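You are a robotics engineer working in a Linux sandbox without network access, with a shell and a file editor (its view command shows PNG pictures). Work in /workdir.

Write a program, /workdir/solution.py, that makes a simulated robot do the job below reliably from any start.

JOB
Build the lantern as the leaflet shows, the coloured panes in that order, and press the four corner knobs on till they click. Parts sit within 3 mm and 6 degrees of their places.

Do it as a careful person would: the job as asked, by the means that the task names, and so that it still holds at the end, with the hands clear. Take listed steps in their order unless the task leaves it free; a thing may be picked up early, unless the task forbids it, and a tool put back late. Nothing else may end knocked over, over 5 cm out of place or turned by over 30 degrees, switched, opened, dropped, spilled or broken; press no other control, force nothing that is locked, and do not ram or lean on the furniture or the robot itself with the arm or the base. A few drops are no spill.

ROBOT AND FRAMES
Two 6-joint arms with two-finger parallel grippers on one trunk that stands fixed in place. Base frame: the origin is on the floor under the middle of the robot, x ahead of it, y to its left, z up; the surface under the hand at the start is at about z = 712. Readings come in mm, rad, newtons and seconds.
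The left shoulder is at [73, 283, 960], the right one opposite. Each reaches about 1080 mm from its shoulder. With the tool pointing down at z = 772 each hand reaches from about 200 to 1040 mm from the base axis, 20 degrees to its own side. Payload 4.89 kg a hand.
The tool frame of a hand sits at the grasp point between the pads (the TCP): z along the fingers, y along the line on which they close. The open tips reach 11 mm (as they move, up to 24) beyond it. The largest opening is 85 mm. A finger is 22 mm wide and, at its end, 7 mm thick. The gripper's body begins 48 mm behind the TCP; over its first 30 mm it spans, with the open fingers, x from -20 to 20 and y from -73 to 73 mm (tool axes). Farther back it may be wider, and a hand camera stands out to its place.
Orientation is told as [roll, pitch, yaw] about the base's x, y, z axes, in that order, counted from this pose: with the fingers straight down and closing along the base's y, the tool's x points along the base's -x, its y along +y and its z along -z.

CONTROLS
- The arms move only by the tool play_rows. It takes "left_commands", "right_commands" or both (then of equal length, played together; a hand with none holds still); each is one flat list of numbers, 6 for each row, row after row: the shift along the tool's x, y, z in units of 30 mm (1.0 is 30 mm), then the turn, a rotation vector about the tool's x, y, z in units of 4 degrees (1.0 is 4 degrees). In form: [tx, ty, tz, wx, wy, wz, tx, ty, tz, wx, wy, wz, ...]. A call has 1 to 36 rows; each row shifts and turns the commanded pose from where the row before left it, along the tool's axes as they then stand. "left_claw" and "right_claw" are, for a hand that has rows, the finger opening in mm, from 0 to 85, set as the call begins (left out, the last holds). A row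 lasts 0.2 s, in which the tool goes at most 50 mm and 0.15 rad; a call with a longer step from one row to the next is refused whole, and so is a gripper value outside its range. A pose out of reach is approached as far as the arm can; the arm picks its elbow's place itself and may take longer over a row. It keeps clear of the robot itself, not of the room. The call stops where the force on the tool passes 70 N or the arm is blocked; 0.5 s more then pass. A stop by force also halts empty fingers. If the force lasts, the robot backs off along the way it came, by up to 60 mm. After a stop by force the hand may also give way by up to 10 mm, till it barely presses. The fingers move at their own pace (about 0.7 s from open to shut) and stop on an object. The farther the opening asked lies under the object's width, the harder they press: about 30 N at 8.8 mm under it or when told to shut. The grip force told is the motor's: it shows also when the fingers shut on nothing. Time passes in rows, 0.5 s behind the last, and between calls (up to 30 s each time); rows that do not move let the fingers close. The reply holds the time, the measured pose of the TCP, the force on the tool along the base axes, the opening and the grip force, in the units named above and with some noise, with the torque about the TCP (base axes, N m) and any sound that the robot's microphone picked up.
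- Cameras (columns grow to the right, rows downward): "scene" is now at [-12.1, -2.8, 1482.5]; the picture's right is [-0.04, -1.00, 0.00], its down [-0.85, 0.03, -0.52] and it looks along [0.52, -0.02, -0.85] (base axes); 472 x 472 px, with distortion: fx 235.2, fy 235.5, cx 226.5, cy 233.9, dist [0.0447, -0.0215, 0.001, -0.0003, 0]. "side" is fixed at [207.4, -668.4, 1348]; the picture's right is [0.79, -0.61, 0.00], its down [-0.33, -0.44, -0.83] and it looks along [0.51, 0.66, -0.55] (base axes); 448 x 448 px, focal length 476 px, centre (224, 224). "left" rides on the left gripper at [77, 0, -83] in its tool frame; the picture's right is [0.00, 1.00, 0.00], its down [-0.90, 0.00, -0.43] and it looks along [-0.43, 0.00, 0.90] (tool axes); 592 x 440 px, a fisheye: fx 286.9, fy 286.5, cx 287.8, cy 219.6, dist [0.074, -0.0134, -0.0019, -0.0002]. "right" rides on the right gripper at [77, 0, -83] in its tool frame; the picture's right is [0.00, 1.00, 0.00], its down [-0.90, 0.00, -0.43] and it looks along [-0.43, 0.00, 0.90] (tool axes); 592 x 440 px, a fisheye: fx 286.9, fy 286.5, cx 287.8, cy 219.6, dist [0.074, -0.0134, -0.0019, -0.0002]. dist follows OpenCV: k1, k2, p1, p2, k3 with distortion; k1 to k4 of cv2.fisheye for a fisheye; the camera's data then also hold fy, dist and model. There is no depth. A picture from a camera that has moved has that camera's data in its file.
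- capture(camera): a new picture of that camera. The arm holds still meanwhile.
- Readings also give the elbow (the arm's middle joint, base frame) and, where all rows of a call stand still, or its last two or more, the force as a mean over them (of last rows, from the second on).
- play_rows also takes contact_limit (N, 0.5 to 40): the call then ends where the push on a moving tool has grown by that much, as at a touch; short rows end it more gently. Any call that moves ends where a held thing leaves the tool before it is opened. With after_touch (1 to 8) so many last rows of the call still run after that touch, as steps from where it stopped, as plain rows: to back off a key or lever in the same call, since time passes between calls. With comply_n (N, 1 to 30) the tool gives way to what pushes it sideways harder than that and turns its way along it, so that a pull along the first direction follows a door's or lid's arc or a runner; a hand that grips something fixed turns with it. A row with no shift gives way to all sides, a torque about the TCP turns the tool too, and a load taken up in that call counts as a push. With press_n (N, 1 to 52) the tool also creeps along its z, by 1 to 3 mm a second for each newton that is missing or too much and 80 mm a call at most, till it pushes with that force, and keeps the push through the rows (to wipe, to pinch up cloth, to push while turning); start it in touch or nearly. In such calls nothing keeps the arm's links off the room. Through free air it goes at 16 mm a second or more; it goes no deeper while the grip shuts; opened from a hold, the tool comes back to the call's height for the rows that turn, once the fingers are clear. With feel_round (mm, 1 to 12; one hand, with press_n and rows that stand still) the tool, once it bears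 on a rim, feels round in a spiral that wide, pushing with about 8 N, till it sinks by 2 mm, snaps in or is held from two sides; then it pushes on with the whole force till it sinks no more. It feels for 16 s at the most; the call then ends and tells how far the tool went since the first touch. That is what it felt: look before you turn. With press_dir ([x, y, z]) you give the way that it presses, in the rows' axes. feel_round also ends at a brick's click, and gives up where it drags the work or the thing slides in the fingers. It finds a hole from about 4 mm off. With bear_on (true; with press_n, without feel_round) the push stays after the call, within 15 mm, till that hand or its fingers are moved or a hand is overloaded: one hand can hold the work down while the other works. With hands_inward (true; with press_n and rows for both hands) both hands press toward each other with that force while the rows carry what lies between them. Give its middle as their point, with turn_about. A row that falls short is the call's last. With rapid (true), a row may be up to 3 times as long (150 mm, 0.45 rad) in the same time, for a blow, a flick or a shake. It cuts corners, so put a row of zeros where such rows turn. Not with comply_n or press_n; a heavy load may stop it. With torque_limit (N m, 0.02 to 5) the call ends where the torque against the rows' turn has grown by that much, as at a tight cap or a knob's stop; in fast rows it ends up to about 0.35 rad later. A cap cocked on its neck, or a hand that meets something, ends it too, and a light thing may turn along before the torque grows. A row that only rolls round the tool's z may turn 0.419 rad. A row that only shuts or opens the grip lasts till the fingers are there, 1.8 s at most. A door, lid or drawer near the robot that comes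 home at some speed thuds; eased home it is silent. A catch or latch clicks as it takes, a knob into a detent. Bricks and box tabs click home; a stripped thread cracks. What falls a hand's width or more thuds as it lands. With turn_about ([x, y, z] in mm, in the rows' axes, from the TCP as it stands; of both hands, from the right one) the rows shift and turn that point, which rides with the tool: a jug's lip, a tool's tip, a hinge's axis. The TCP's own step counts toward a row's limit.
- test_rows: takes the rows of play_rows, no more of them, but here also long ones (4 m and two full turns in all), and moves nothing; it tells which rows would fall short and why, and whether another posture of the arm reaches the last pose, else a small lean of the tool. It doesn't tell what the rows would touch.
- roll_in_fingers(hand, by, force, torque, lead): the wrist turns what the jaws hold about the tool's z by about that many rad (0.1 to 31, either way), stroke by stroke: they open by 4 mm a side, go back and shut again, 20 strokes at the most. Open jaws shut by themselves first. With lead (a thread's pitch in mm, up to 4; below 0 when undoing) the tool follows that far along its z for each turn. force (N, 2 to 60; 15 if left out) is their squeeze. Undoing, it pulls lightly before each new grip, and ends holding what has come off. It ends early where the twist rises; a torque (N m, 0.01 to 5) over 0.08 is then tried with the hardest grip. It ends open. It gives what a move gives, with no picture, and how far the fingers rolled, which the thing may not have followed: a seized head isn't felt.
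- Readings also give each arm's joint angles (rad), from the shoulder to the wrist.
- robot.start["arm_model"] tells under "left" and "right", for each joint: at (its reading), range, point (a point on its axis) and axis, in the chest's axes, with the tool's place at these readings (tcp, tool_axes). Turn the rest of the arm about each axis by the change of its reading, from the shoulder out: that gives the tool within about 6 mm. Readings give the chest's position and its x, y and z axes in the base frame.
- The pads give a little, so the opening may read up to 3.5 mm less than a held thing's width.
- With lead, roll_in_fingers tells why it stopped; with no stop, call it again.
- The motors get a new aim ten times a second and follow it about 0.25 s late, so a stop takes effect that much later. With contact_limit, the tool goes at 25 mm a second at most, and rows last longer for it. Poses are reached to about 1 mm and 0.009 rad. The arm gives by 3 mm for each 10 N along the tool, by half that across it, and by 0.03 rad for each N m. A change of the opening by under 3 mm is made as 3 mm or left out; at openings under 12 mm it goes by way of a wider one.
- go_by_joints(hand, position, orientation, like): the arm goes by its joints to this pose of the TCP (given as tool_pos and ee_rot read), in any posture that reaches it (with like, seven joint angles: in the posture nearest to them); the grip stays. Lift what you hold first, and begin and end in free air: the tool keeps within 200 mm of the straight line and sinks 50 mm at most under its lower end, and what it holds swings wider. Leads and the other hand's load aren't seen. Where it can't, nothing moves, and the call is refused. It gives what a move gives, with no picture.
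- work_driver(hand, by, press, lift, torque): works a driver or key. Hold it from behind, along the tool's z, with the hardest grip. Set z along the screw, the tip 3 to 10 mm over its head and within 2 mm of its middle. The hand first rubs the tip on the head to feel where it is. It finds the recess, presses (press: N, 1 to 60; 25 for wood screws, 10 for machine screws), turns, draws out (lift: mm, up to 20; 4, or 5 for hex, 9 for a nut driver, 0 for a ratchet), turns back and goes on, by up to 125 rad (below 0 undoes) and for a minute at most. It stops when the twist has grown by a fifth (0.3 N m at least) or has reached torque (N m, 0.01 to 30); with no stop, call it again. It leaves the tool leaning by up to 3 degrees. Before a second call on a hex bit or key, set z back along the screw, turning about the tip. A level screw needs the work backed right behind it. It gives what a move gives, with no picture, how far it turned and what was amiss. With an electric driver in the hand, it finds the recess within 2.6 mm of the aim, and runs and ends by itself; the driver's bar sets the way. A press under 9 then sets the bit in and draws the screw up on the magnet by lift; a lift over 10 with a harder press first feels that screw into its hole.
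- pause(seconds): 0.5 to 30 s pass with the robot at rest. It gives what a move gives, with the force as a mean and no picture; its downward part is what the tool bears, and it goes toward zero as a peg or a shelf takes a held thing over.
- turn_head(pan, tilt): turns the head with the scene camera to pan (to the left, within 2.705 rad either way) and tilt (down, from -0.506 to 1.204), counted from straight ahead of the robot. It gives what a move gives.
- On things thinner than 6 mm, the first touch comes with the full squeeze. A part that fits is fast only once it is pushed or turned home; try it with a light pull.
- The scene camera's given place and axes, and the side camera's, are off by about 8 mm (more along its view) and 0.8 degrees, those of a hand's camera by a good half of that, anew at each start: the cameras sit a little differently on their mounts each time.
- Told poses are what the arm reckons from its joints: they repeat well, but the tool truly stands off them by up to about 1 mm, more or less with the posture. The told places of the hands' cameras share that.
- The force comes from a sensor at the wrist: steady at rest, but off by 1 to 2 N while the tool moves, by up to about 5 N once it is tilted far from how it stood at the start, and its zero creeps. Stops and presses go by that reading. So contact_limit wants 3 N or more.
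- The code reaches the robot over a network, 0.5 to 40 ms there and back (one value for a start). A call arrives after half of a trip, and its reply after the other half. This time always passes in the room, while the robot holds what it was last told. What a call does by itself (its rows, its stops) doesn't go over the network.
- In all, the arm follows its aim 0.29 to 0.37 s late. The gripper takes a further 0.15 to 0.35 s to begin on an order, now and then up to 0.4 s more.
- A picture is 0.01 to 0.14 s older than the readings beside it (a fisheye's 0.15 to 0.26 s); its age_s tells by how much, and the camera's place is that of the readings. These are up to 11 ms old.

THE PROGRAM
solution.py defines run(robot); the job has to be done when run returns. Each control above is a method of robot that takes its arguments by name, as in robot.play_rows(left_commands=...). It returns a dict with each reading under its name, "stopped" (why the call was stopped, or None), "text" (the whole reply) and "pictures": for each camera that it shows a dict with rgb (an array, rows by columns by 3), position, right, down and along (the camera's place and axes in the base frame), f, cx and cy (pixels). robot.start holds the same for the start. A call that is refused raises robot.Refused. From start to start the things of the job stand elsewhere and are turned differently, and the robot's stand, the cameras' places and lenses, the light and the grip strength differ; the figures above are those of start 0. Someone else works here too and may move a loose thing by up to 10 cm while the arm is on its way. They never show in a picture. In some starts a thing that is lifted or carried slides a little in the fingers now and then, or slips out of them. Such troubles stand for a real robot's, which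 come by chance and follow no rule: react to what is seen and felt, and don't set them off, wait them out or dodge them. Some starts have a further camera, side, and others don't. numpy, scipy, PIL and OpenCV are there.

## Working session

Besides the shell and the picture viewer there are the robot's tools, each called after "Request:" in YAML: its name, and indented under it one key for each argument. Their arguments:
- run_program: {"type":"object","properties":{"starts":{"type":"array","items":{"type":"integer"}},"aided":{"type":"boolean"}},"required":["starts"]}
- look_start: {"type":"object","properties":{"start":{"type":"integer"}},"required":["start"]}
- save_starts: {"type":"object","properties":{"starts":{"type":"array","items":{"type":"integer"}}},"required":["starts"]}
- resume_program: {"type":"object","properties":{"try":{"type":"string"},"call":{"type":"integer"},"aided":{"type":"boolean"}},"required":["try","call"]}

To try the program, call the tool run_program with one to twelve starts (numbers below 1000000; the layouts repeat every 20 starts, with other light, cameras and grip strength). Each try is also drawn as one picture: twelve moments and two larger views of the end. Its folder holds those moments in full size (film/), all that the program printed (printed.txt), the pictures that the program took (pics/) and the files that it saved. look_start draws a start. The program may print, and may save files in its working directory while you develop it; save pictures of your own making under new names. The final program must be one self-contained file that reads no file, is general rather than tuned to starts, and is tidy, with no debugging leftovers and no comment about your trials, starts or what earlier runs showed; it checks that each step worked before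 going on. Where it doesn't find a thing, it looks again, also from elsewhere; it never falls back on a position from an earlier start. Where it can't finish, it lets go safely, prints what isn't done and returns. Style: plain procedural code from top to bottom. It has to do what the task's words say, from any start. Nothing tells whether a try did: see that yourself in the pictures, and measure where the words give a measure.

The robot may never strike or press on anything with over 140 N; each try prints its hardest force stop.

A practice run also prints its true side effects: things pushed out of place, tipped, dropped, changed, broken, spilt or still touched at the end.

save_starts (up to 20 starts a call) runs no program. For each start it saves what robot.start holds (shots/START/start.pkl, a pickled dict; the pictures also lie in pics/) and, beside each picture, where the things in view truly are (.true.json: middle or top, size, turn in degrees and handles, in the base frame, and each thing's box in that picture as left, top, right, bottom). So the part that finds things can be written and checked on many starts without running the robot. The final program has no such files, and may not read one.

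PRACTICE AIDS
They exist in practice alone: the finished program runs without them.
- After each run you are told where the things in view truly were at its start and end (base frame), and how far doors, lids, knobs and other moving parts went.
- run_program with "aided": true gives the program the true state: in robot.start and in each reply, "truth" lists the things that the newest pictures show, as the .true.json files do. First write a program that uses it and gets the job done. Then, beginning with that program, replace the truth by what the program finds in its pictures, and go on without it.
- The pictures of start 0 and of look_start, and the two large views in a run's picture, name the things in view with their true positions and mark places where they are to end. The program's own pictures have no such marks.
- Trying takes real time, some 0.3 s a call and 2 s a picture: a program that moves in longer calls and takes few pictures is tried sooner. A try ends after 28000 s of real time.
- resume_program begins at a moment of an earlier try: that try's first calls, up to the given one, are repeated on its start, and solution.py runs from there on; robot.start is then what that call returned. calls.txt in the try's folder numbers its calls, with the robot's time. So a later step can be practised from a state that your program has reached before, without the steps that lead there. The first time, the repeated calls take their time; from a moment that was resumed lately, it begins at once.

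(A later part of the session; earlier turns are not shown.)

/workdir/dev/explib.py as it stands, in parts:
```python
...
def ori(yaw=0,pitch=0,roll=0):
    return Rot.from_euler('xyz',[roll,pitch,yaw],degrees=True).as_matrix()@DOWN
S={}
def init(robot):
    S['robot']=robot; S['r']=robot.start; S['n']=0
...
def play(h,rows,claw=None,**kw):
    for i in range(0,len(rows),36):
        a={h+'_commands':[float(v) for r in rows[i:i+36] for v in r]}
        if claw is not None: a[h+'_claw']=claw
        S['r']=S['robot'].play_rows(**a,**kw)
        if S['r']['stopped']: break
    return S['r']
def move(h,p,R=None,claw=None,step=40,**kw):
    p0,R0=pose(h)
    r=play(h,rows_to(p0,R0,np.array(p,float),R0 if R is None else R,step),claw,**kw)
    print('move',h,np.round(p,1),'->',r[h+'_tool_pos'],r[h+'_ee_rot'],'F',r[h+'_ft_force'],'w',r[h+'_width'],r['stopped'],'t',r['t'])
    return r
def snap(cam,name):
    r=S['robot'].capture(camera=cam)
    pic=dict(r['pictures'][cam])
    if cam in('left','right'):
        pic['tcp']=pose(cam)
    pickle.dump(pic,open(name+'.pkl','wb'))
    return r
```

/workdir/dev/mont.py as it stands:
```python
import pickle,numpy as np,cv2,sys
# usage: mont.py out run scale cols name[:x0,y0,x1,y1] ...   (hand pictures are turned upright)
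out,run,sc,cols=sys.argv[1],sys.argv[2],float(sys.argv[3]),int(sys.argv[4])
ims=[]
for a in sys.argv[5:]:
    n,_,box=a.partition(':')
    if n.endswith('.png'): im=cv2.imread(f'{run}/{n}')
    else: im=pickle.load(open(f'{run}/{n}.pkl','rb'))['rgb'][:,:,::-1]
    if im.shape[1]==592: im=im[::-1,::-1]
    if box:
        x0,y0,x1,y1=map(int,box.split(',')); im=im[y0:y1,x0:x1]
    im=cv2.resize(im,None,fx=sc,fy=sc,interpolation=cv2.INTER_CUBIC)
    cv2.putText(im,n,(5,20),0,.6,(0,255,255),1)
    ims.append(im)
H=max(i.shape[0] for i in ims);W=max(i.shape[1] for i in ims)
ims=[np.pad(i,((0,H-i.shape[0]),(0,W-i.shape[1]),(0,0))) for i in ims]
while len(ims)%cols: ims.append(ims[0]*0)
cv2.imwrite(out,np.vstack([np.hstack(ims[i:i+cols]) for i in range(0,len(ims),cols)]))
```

View /workdir/view/a.png

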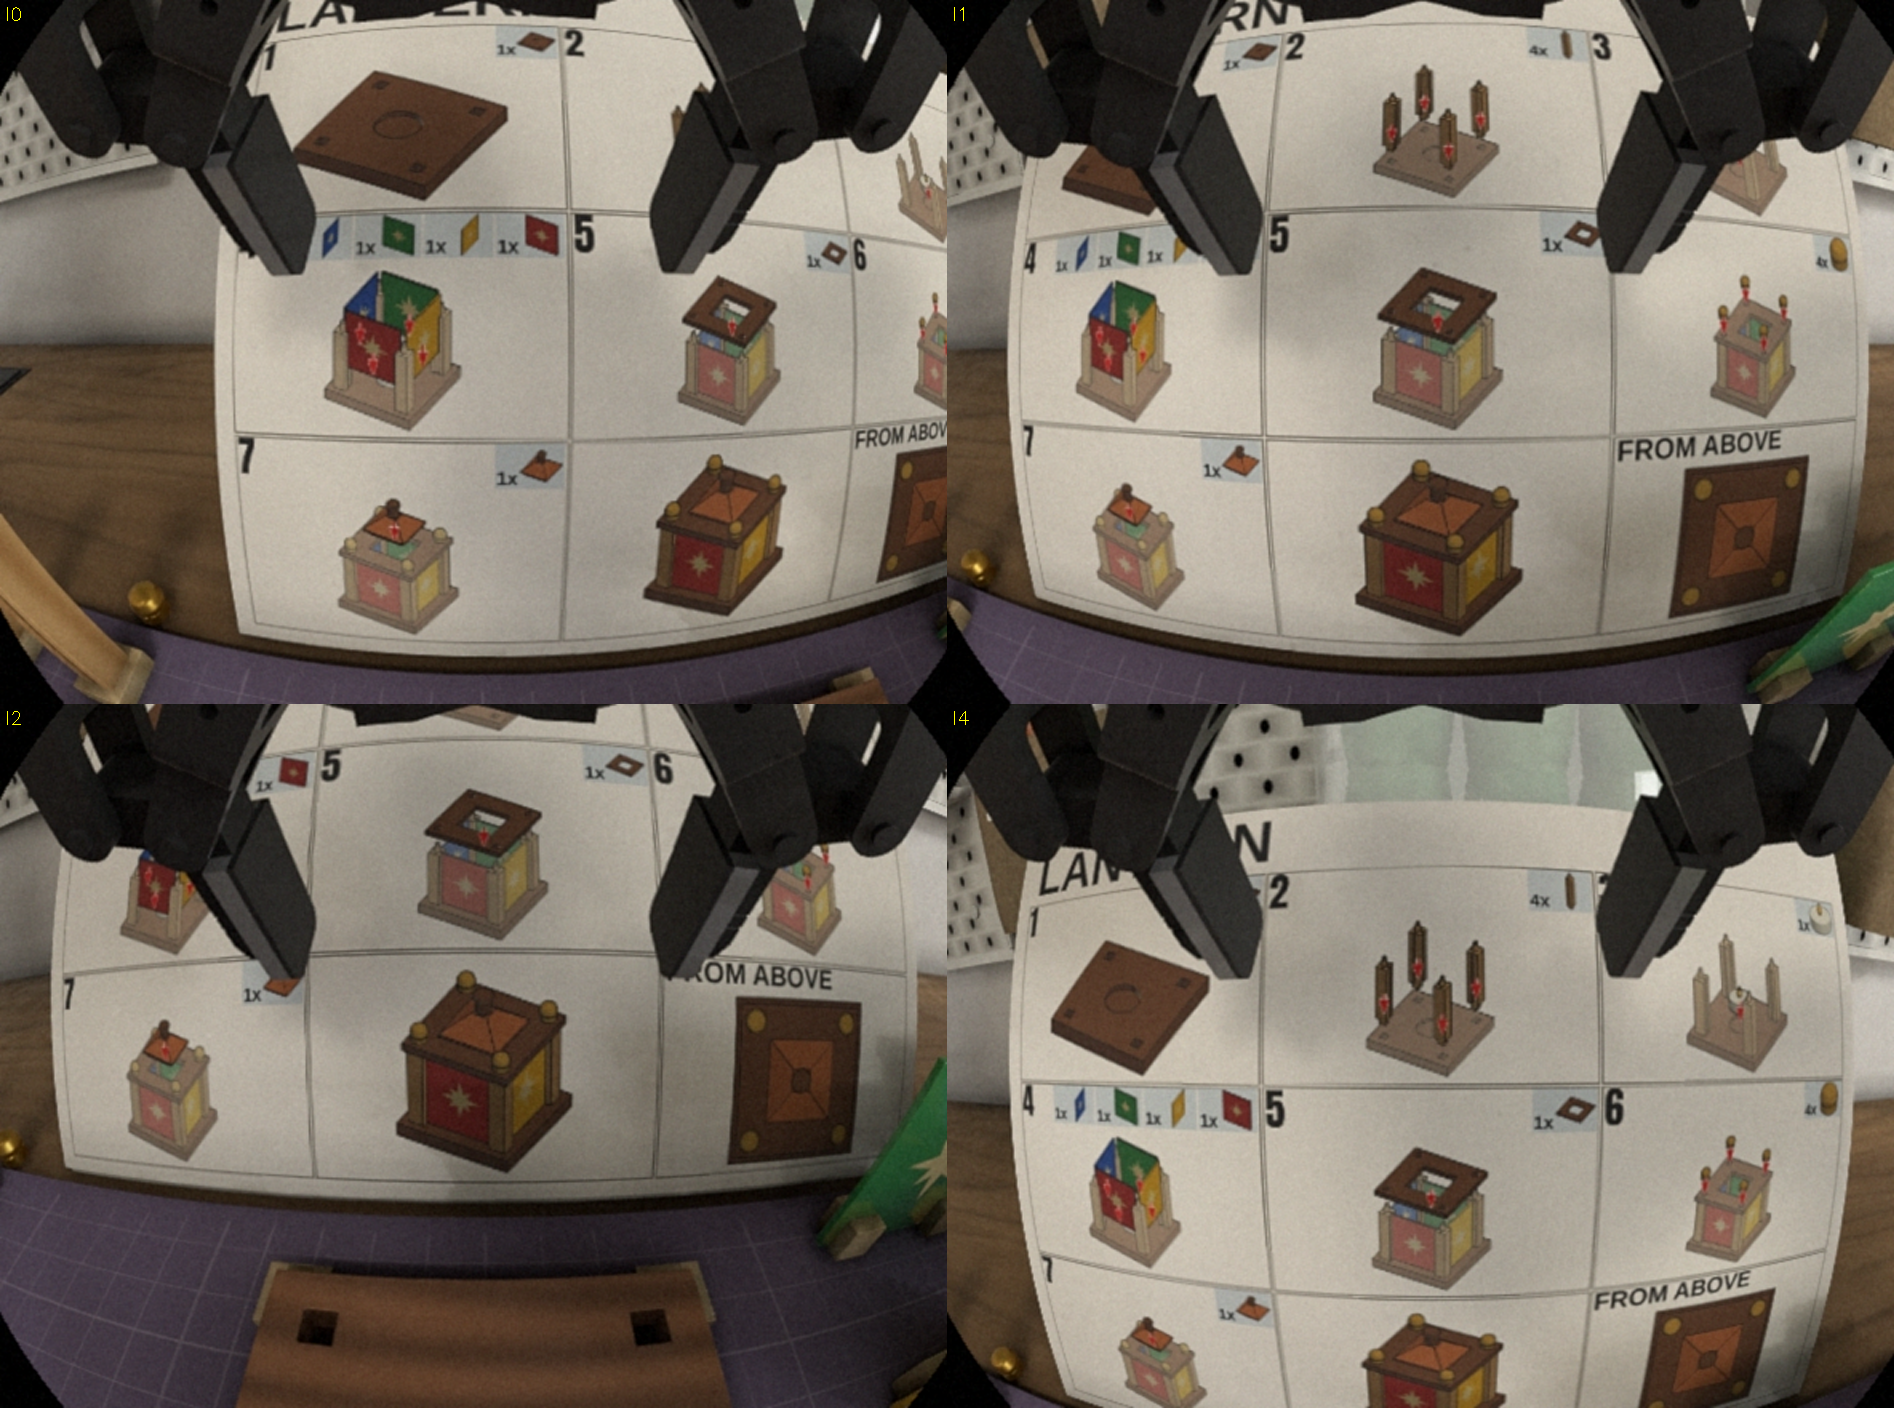

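View /workdir/view/b.png

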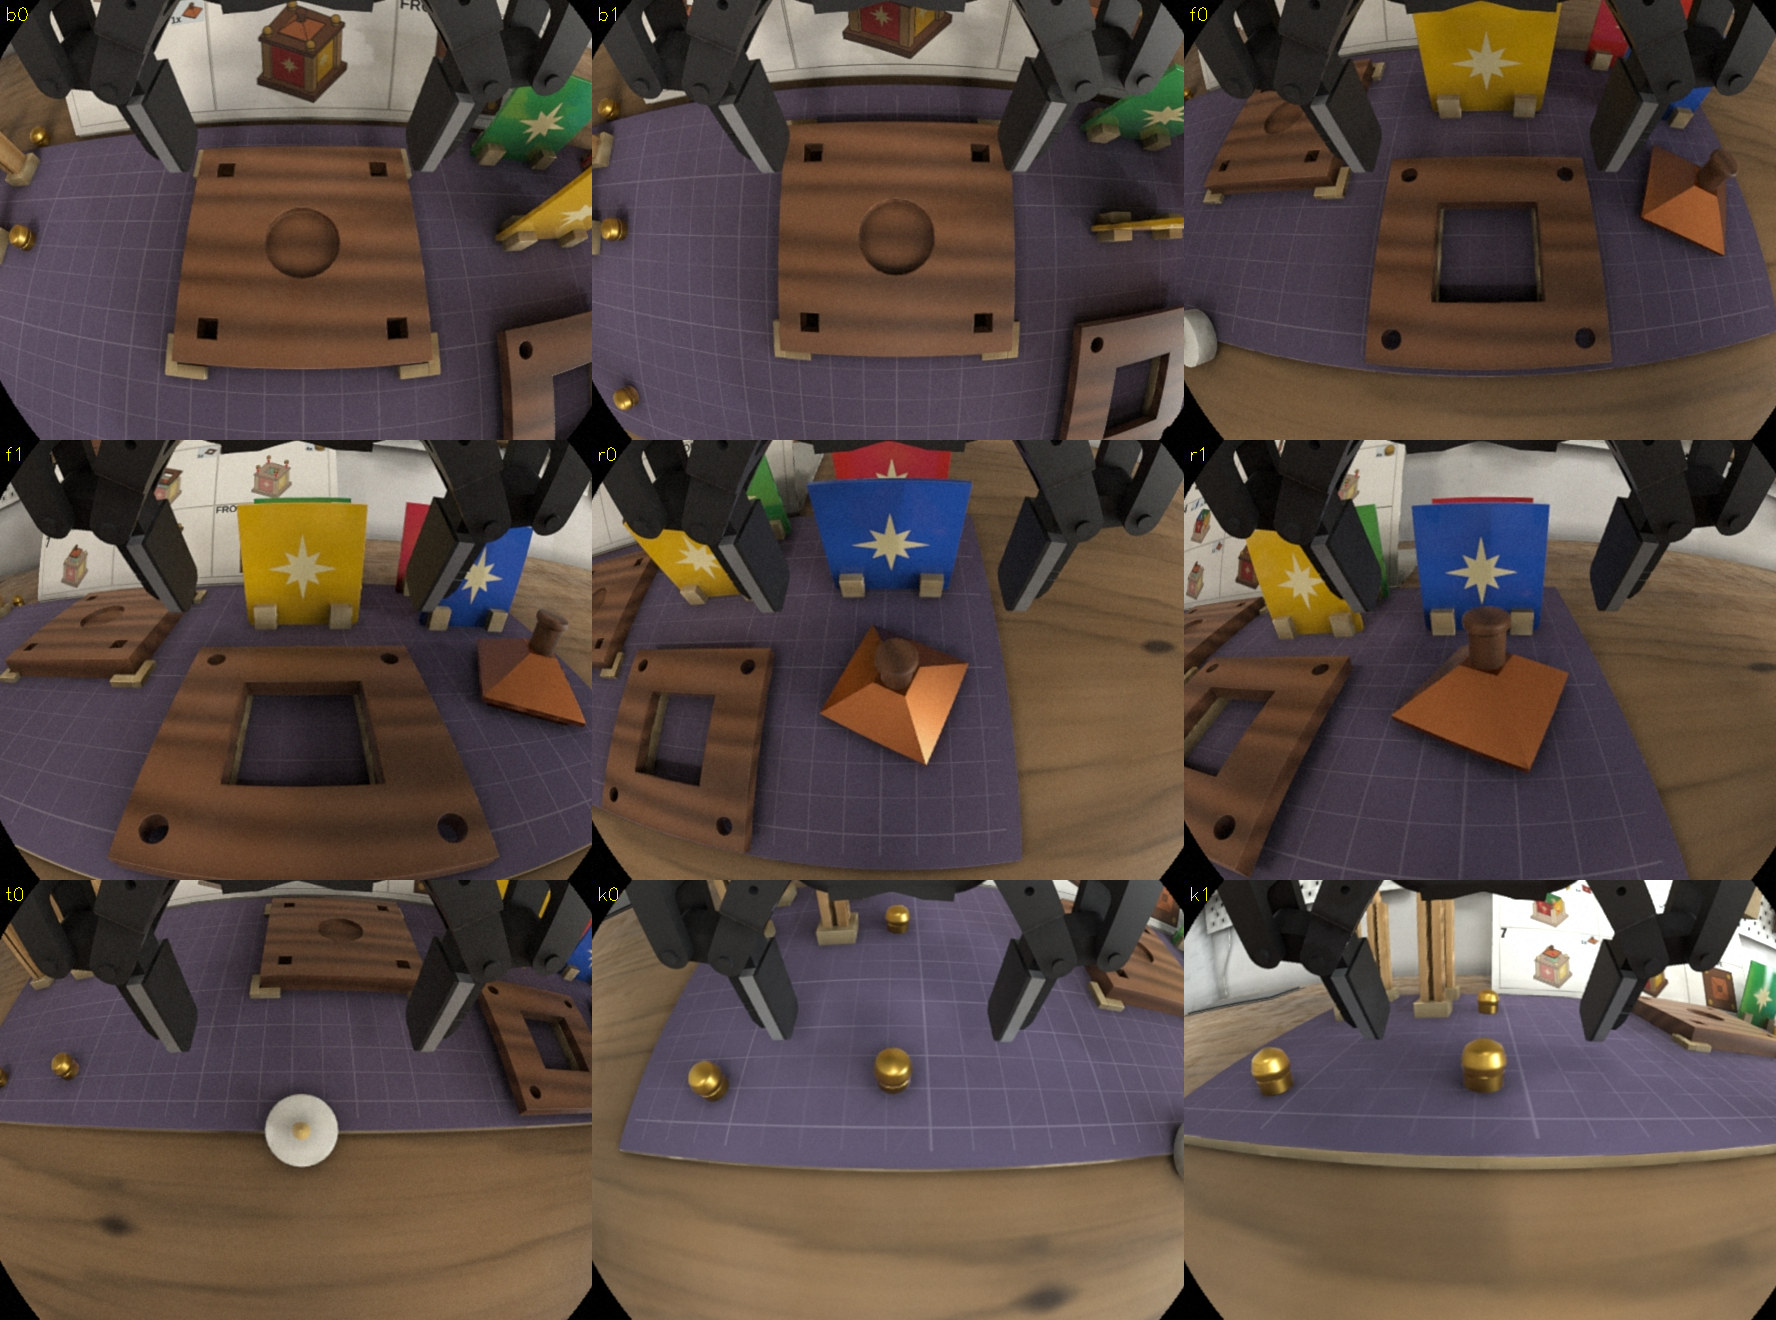

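View /workdir/view/c.png

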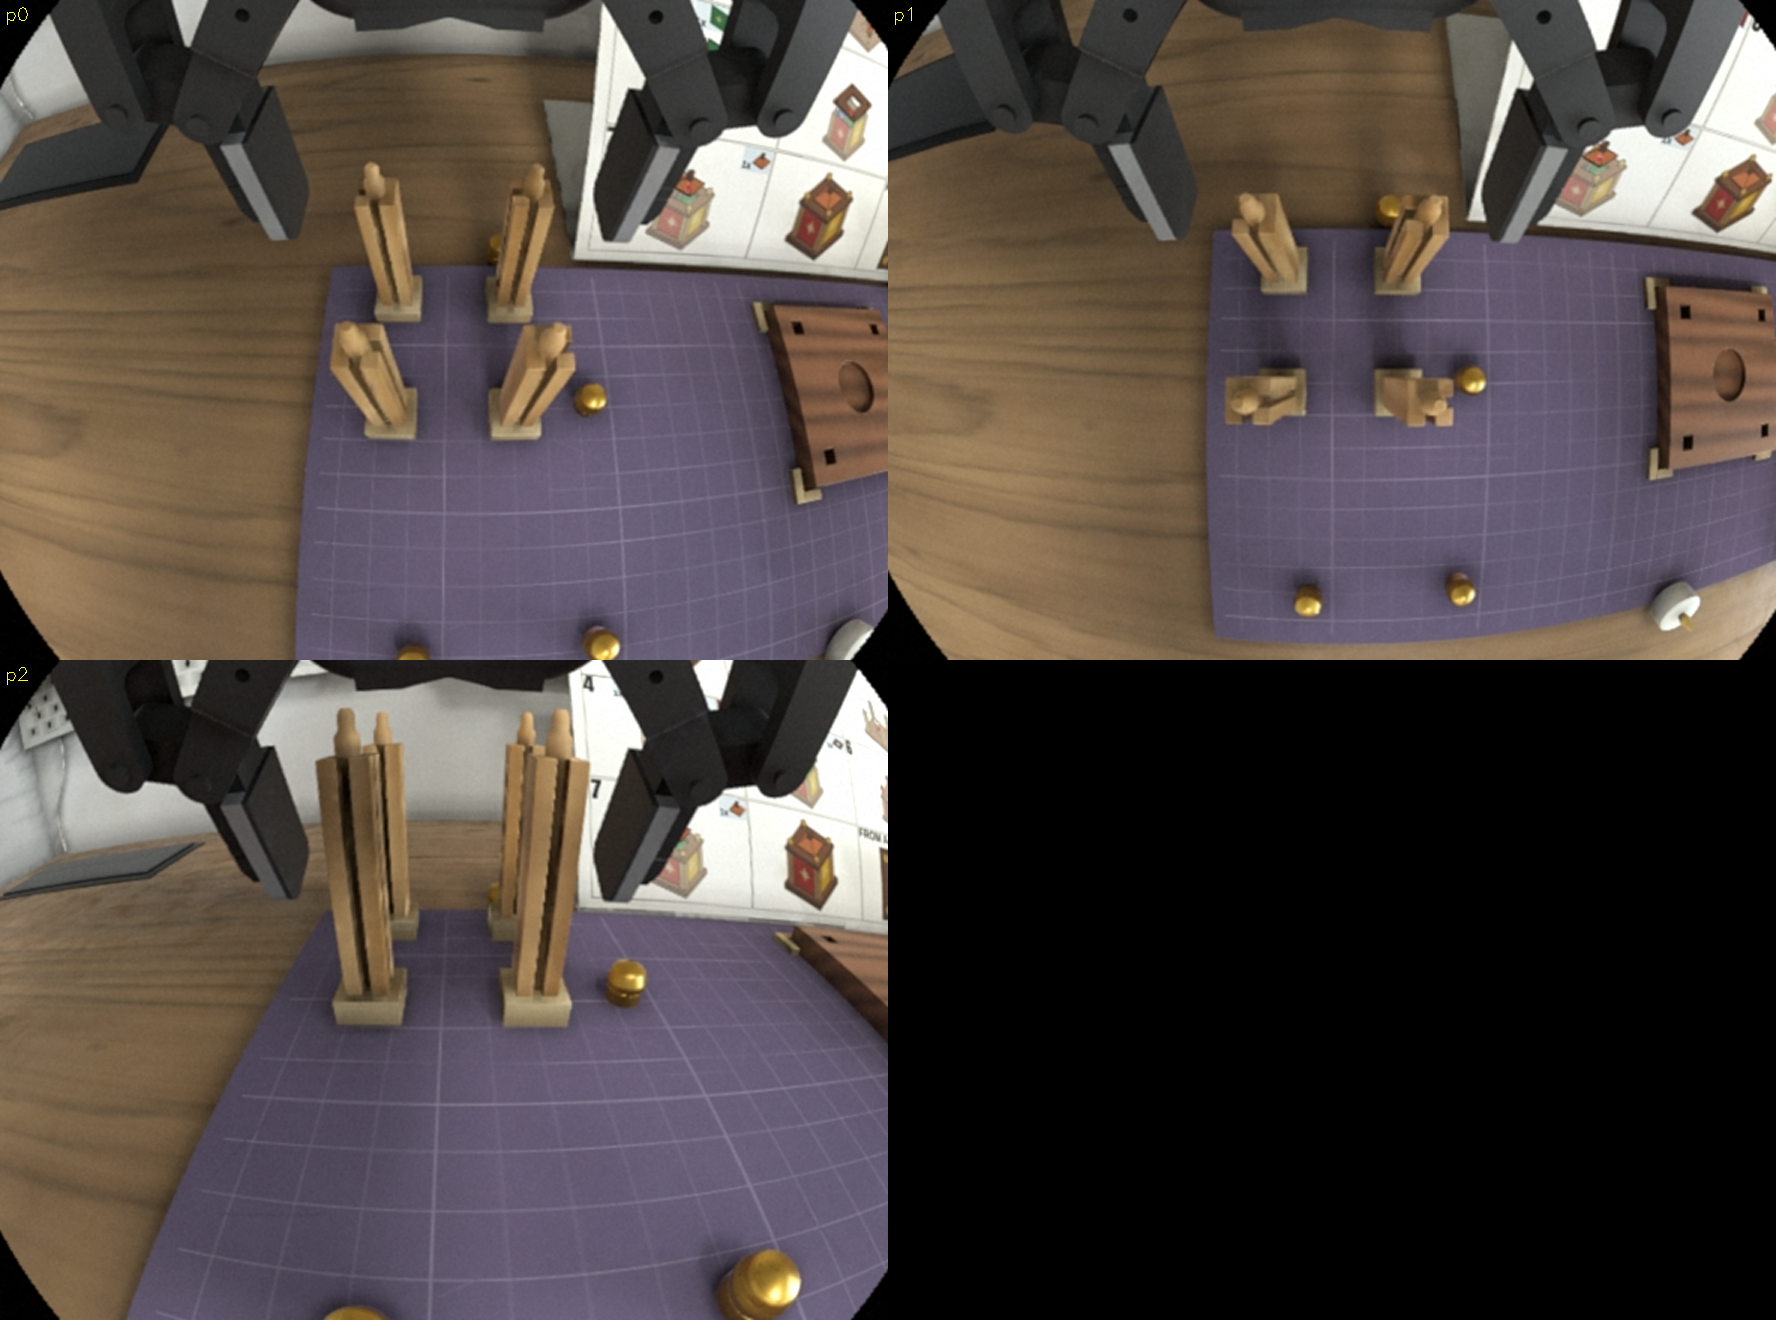

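```bash
cd /workdir
python3 dev/mont.py view/c.png runs/003_start0 5 2 p1:130,110,330,310 p0:200,90,400,310 p2:190,20,410,260
```

```text
(no output)
```

View /workdir/view/c.png

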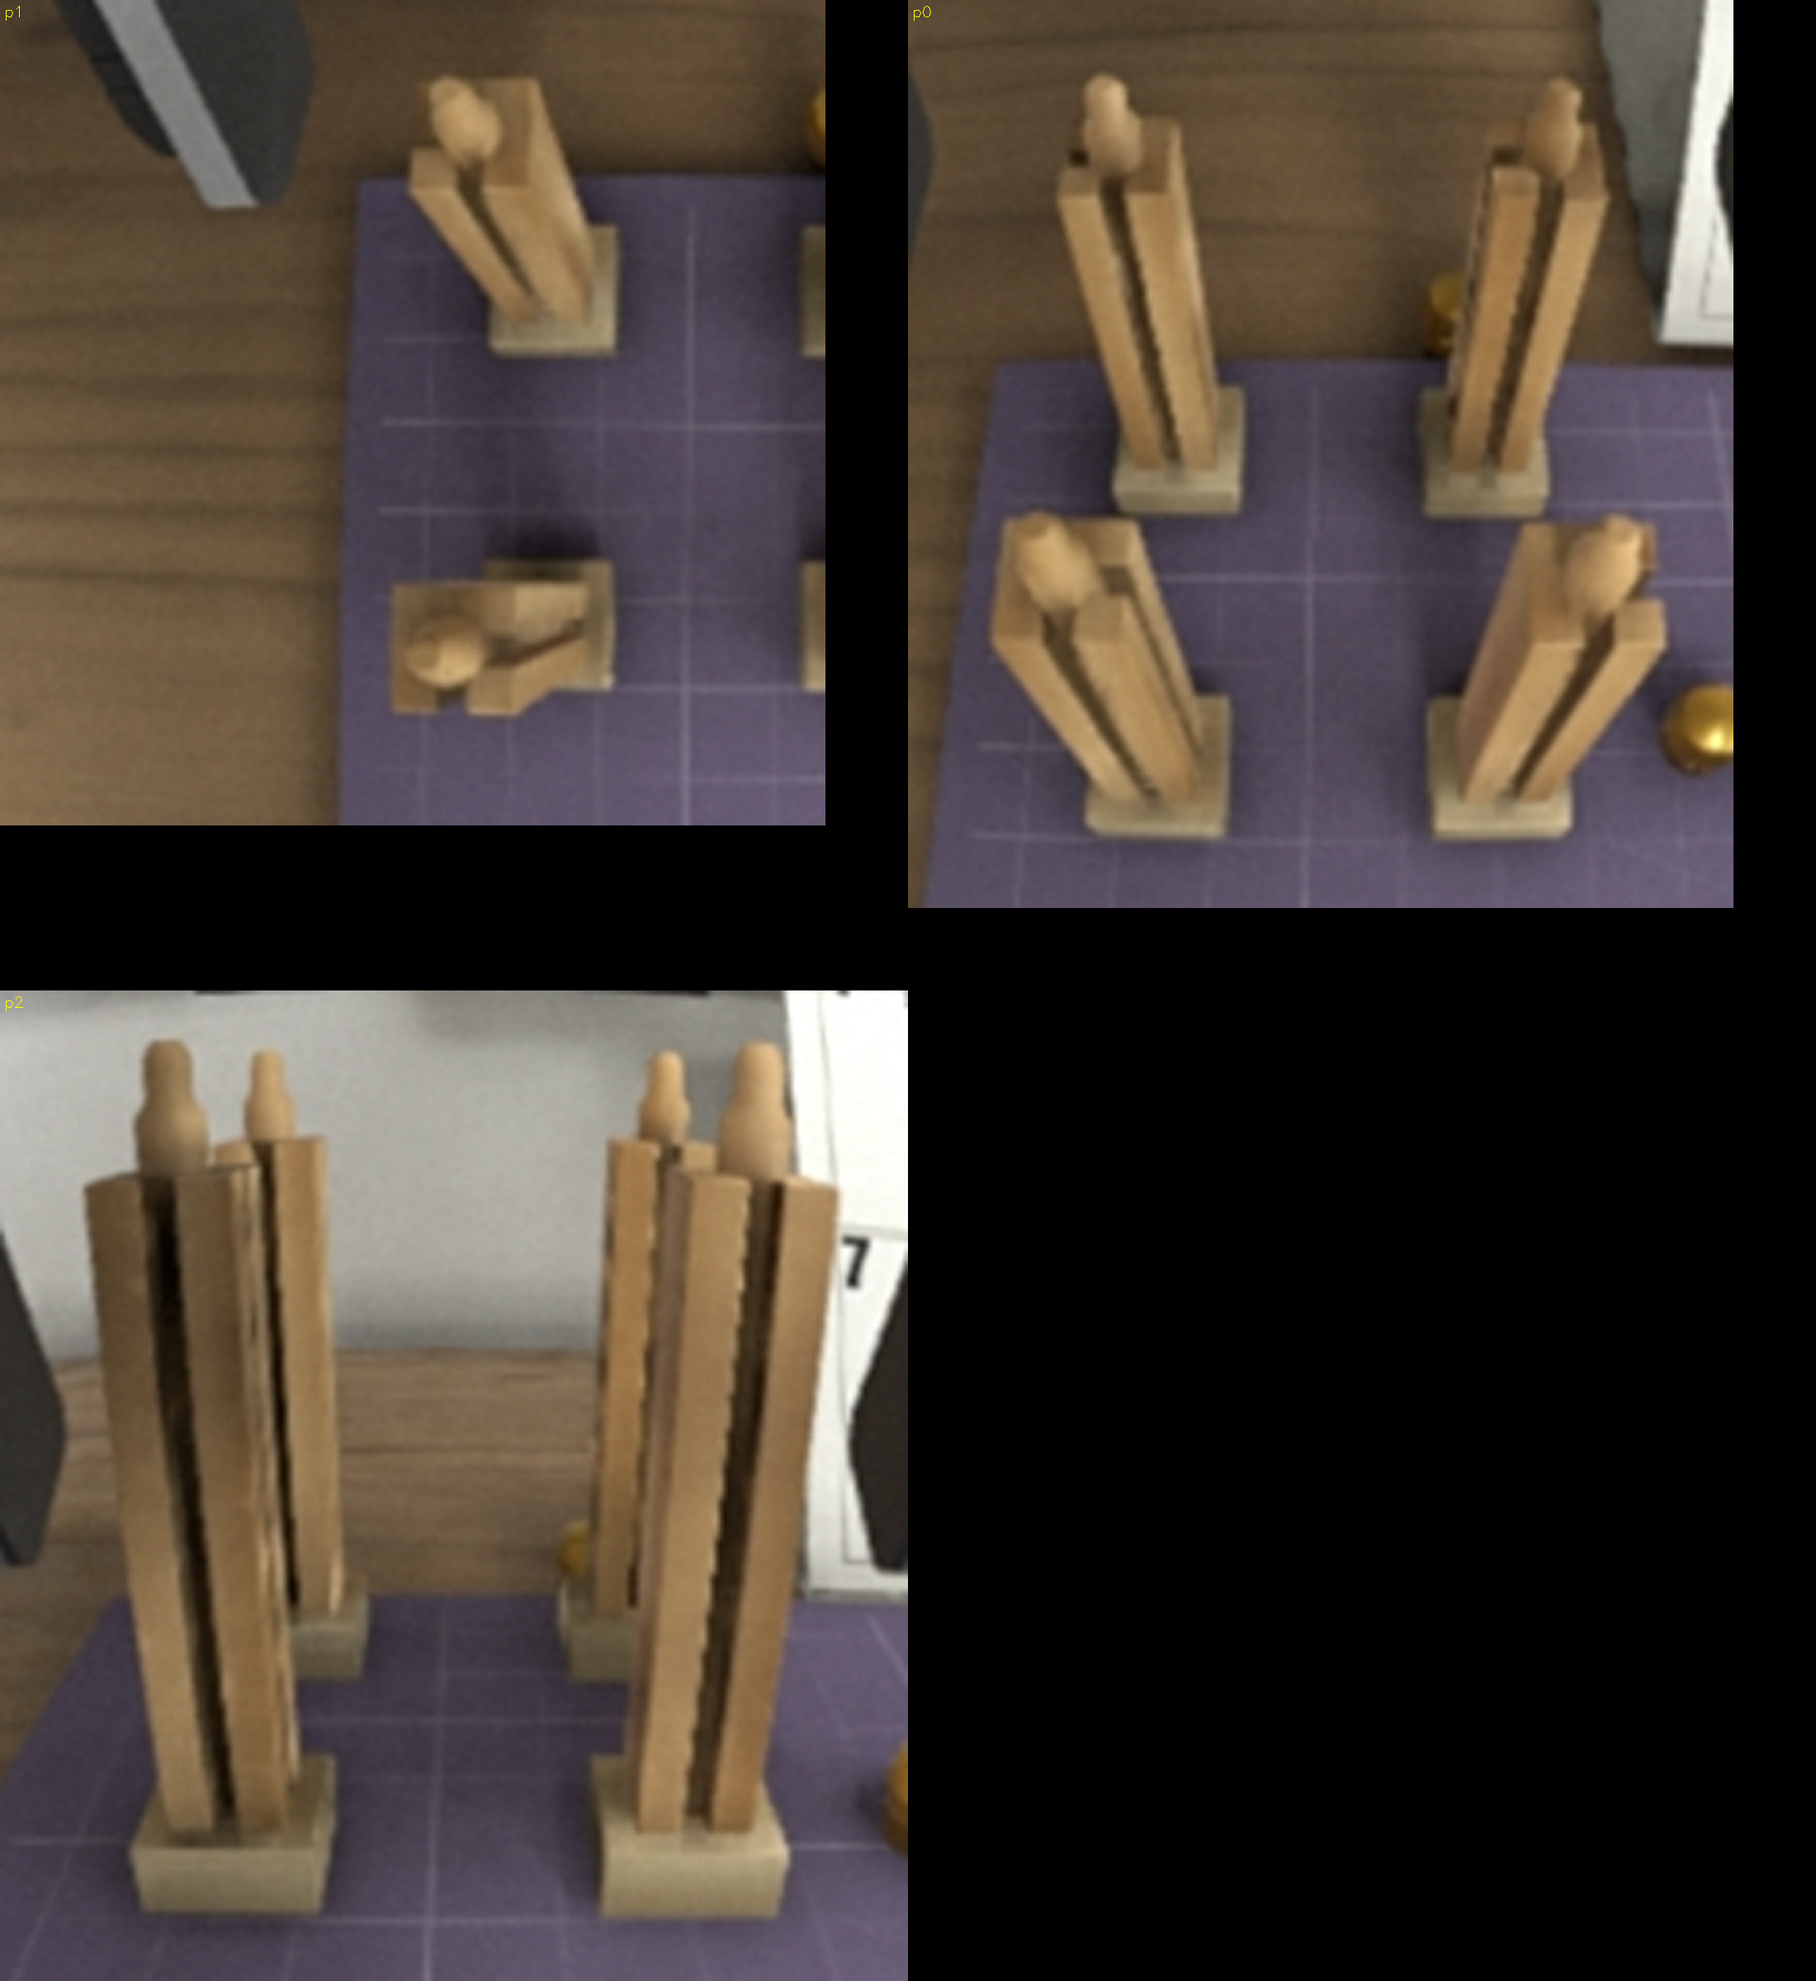

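View /workdir/runs/003_start0/film.png

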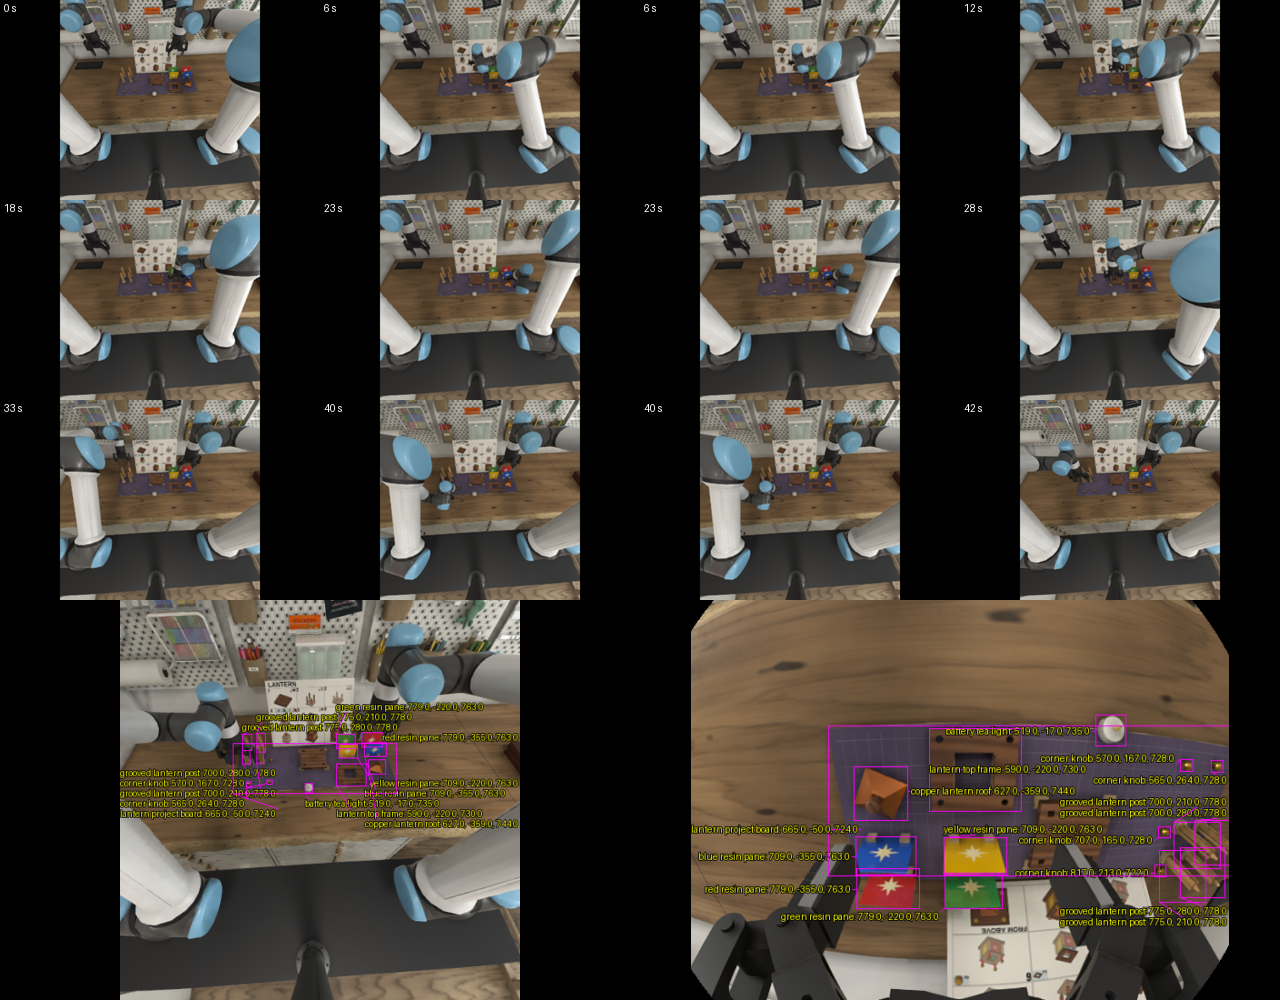

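```bash
cd /workdir
cat > dev/exp3.py <<'E'
def show(h,tag):
    r=S['r'];print(tag,r[h+'_tool_pos'],r[h+'_ee_rot'],r[h+'_ft_force'],r['t'])
def run(robot):
    init(robot)
    h='right'
    move(h,[720,-50,850],ori(0,0))
    for i in range(4):
        play(h,[[0]*6]); show(h,'zero')
    for i in range(2):
        S['r']=robot.pause(seconds=0.5); show(h,'pause')
    for i in range(8):
        play(h,[[0,0.2/30,0,0,0,0]]); show(h,'y+0.2')
    for i in range(8):
        play(h,[[0,-0.2/30,0,0,0,0]]); show(h,'y-0.2')
    for i in range(6):
        play(h,[[-0.5/30,0,0,0,0,0]]); show(h,'x+0.5')
    for i in range(6):
        play(h,[[0,0,0,0,0.1/4,0]]); show(h,'pitch+0.1deg')
    for i in range(6):
        play(h,[[0,0,5/30,0,0,0]]); show(h,'z-5')
    for i in range(6):
        play(h,[[0,0,-5/30,0,0,0]]); show(h,'z+5')
    for i in range(5):
        move(h,[700,-40,850],ori(0,0))
    k=0
    for h,other in (('right','left'),('left','right')):
        if h=='left':
            move('right',[600,-400,950],ori(0,0)); move('left',[700,-40,900],ori(0,0))
        for yaw,pitch,d,z in [(0,0,15,800),(0,0,15,860),(0,20,40,800),(45,0,15,820),(90,0,15,820),(90,0,15,880),(0,0,-20,820),(-45,0,15,830),(-90,0,15,830),(-90,0,15,880),(0,-15,0,820)]:
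            a=np.radians(yaw)
            move(h,[705+d*np.cos(a),-50+d*np.sin(a),z],ori(yaw,pitch)); r=snap(h,f'c{h}{k%11}'); k+=1
            print({k:v for k,v in r['pictures'][h].items() if k in('position','along','age_s')})
    move('left',[600,100,900],ori(0,0),claw=38)
    move('right',[600,-130,930],ori(90,-70)); snap('right','g0')
    move('left',[600,100,900],ori(-90,0),claw=38); snap('right','g1')
    move('left',[600,100,900],ori(90,0),claw=0); play('left',[[0]*6]*3); snap('right','g2'); snap('left','g3')
E
cat dev/explib.py dev/exp3.py > solution.py
```

```text
(no output)
```

Request:
run_program:
  starts: [0]
  aided: true

```text
start 0: the program ran to its end; ended at 111 s after 107 calls; force stops 0; side effects: none; picture: runs/004_start0/film.png
truly, at the start (base frame, mm): grooved lantern post middle [775.0, 280.0, 778.0], turned -90.0 degrees; grooved lantern post middle [775.0, 210.0, 778.0], turned -90.0 degrees; grooved lantern post middle [700.0, 280.0, 778.0], turned 0.0 degrees; grooved lantern post middle [700.0, 210.0, 778.0], turned 0.0 degrees; red resin pane middle [779.0, -355.0, 763.0], turned -90.0 degrees; yellow resin pane middle [709.0, -220.0, 763.0], turned -90.0 degrees; green resin pane middle [779.0, -220.0, 763.0], turned -90.0 degrees; blue resin pane middle [709.0, -355.0, 763.0], turned -90.0 degrees; battery tea light middle [519.0, -17.0, 735.0], turned -168.0 degrees; lantern top frame middle [590.0, -220.0, 730.0], turned -90.0 degrees; copper lantern roof middle [627.0, -359.0, 744.0], turned -115.0 degrees; corner knob middle [707.0, 165.0, 728.0], turned 160.0 degrees; corner knob middle [570.0, 167.0, 728.0], turned -77.0 degrees; corner knob middle [817.0, 213.0, 722.0], turned -170.0 degrees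; corner knob middle [565.0, 264.0, 728.0], turned -115.0 degrees; lantern base middle [705.0, -50.0, 726.0], turned -90.0 degrees
truly, at the end (base frame, mm): grooved lantern post middle [775.0, 280.0, 778.0], turned -90.0 degrees; grooved lantern post middle [775.0, 210.0, 778.0], turned -90.0 degrees; grooved lantern post middle [700.0, 280.0, 778.0], turned 0.0 degrees; grooved lantern post middle [700.0, 210.0, 778.0], turned 0.0 degrees; red resin pane middle [779.0, -355.0, 763.0], turned -90.0 degrees; yellow resin pane middle [709.0, -220.0, 763.0], turned -90.0 degrees; green resin pane middle [779.0, -220.0, 763.0], turned -90.0 degrees; blue resin pane middle [709.0, -355.0, 763.0], turned -90.0 degrees; battery tea light middle [519.0, -17.0, 735.0], turned -168.0 degrees; lantern top frame middle [590.0, -220.0, 730.0], turned -90.0 degrees; copper lantern roof middle [627.0, -359.0, 744.0], turned -115.0 degrees; corner knob middle [707.0, 165.0, 728.0], turned 160.0 degrees; corner knob middle [570.0, 167.0, 728.0], turned -77.0 degrees; corner knob middle [817.0, 213.0, 722.0], turned -170.0 degrees; corner knob middle [565.0, 264.0, 728.0], turned -115.0 degrees; lantern project board middle [665.0, -50.0, 724.0], turned -90.0 degrees
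3.8, -50.2, 943.1]), 'along': array([ 4.310e-01,  7.000e-04, -9.023e-01]), 'age_s': 0.206}
move left [745. -50. 800.] -> [744.9, -49.9, 799.9] [-0.003, 0.347, -0.003] F [-0.1, -0.4, -0.3] w 85.2 None t 78.1
{'position': array([701.3, -49.7, 904.3]), 'along': array([ 0.0965, -0.0024, -0.9953]), 'age_s': 0.192}
move left [715.6 -39.4 820. ] -> [715.2, -39.8, 821.0] [0.002, 0.0, 0.787] F [-0.1, 0.5, 0.2] w 85.2 None t 80.3
{'position': array([661.4, -94.3, 904.3]), 'along': array([ 0.3028,  0.3065, -0.9025]), 'age_s': 0.178}
move left [705. -35. 820.] -> [705.9, -34.5, 819.9] [0.002, 0.0, 1.571] F [0.4, 0.3, -0.4] w 85.2 None t 82.4
{'position': array([ 706.3, -111.6,  903.1]), 'along': array([-0.0014,  0.4314, -0.9022]), 'age_s': 0.197}
move left [705. -35. 880.] -> [704.6, -34.8, 879.8] [0.002, 0.0, 1.569] F [-0.4, 0.2, -0.6] w 85.2 None t 83.5
{'position': array([ 704.8, -111.8,  963.2]), 'along': array([-1.000e-04,  4.313e-01, -9.022e-01]), 'age_s': 0.184}
move left [685. -50. 820.] -> [684.7, -50.0, 820.2] [0.0, -0.002, 0.0] F [0.7, 0.4, 0.3] w 85.2 None t 86.8
{'position': array([607.9, -50.4, 903.2]), 'along': array([ 0.4319,  0.001 , -0.9019]), 'age_s': 0.203}
move left [715.6 -60.6 830. ] -> [716.4, -61.0, 829.7] [-0.002, 0.0, -0.787] F [-0.7, 0.4, 0.1] w 85.2 None t 88.9
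{'position': array([662.3,  -6.5, 913. ]), 'along': array([ 0.3024, -0.3045, -0.9032]), 'age_s': 0.189}
move left [705. -65. 830.] -> [704.8, -64.9, 829.8] [0.0, 0.0, -1.569] F [0.2, 0.1, 0.5] w 85.2 None t 91.1
{'position': array([705.1,  11.9, 913. ]), 'along': array([ 0.    , -0.4298, -0.9029]), 'age_s': 0.175}
move left [705. -65. 880.] -> [704.8, -64.9, 879.7] [0.0, -0.002, -1.569] F [-0.9, -0.1, -0.7] w 85.2 None t 92.2
{'position': array([705. ,  11.9, 963. ]), 'along': array([ 6.000e-04, -4.303e-01, -9.027e-01]), 'age_s': 0.195}
move left [705. -50. 820.] -> [704.7, -49.4, 820.6] [0.003, -0.265, -0.003] F [-0.1, -0.4, 0.7] w 85.2 None t 95.5
{'position': array([609.2, -49.9, 880.7]), 'along': array([ 0.6519,  0.0022, -0.7583]), 'age_s': 0.18}
move left [600 100 900] -> [599.9, 99.7, 900.0] [-0.003, -0.002, 0.0] F [-0.4, 0.1, 0.2] w 38.1 None t 97.2
move right [ 600 -130  930] -> [600.6, -130.5, 930.6] [-0.012, -1.227, 1.578] F [-0.2, 0.1, 1.7] w 85.2 None t 100.9
move left [600 100 900] -> [600.0, 99.2, 899.9] [-0.002, 0.0, -1.567] F [-0.2, 0.4, -0.1] w 38.1 None t 104.2
move left [600 100 900] -> [599.9, 99.6, 899.9] [0.0, 0.0, 1.569] F [-0.4, -0.1, 0.5] w 0.0 None t 110.0
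```

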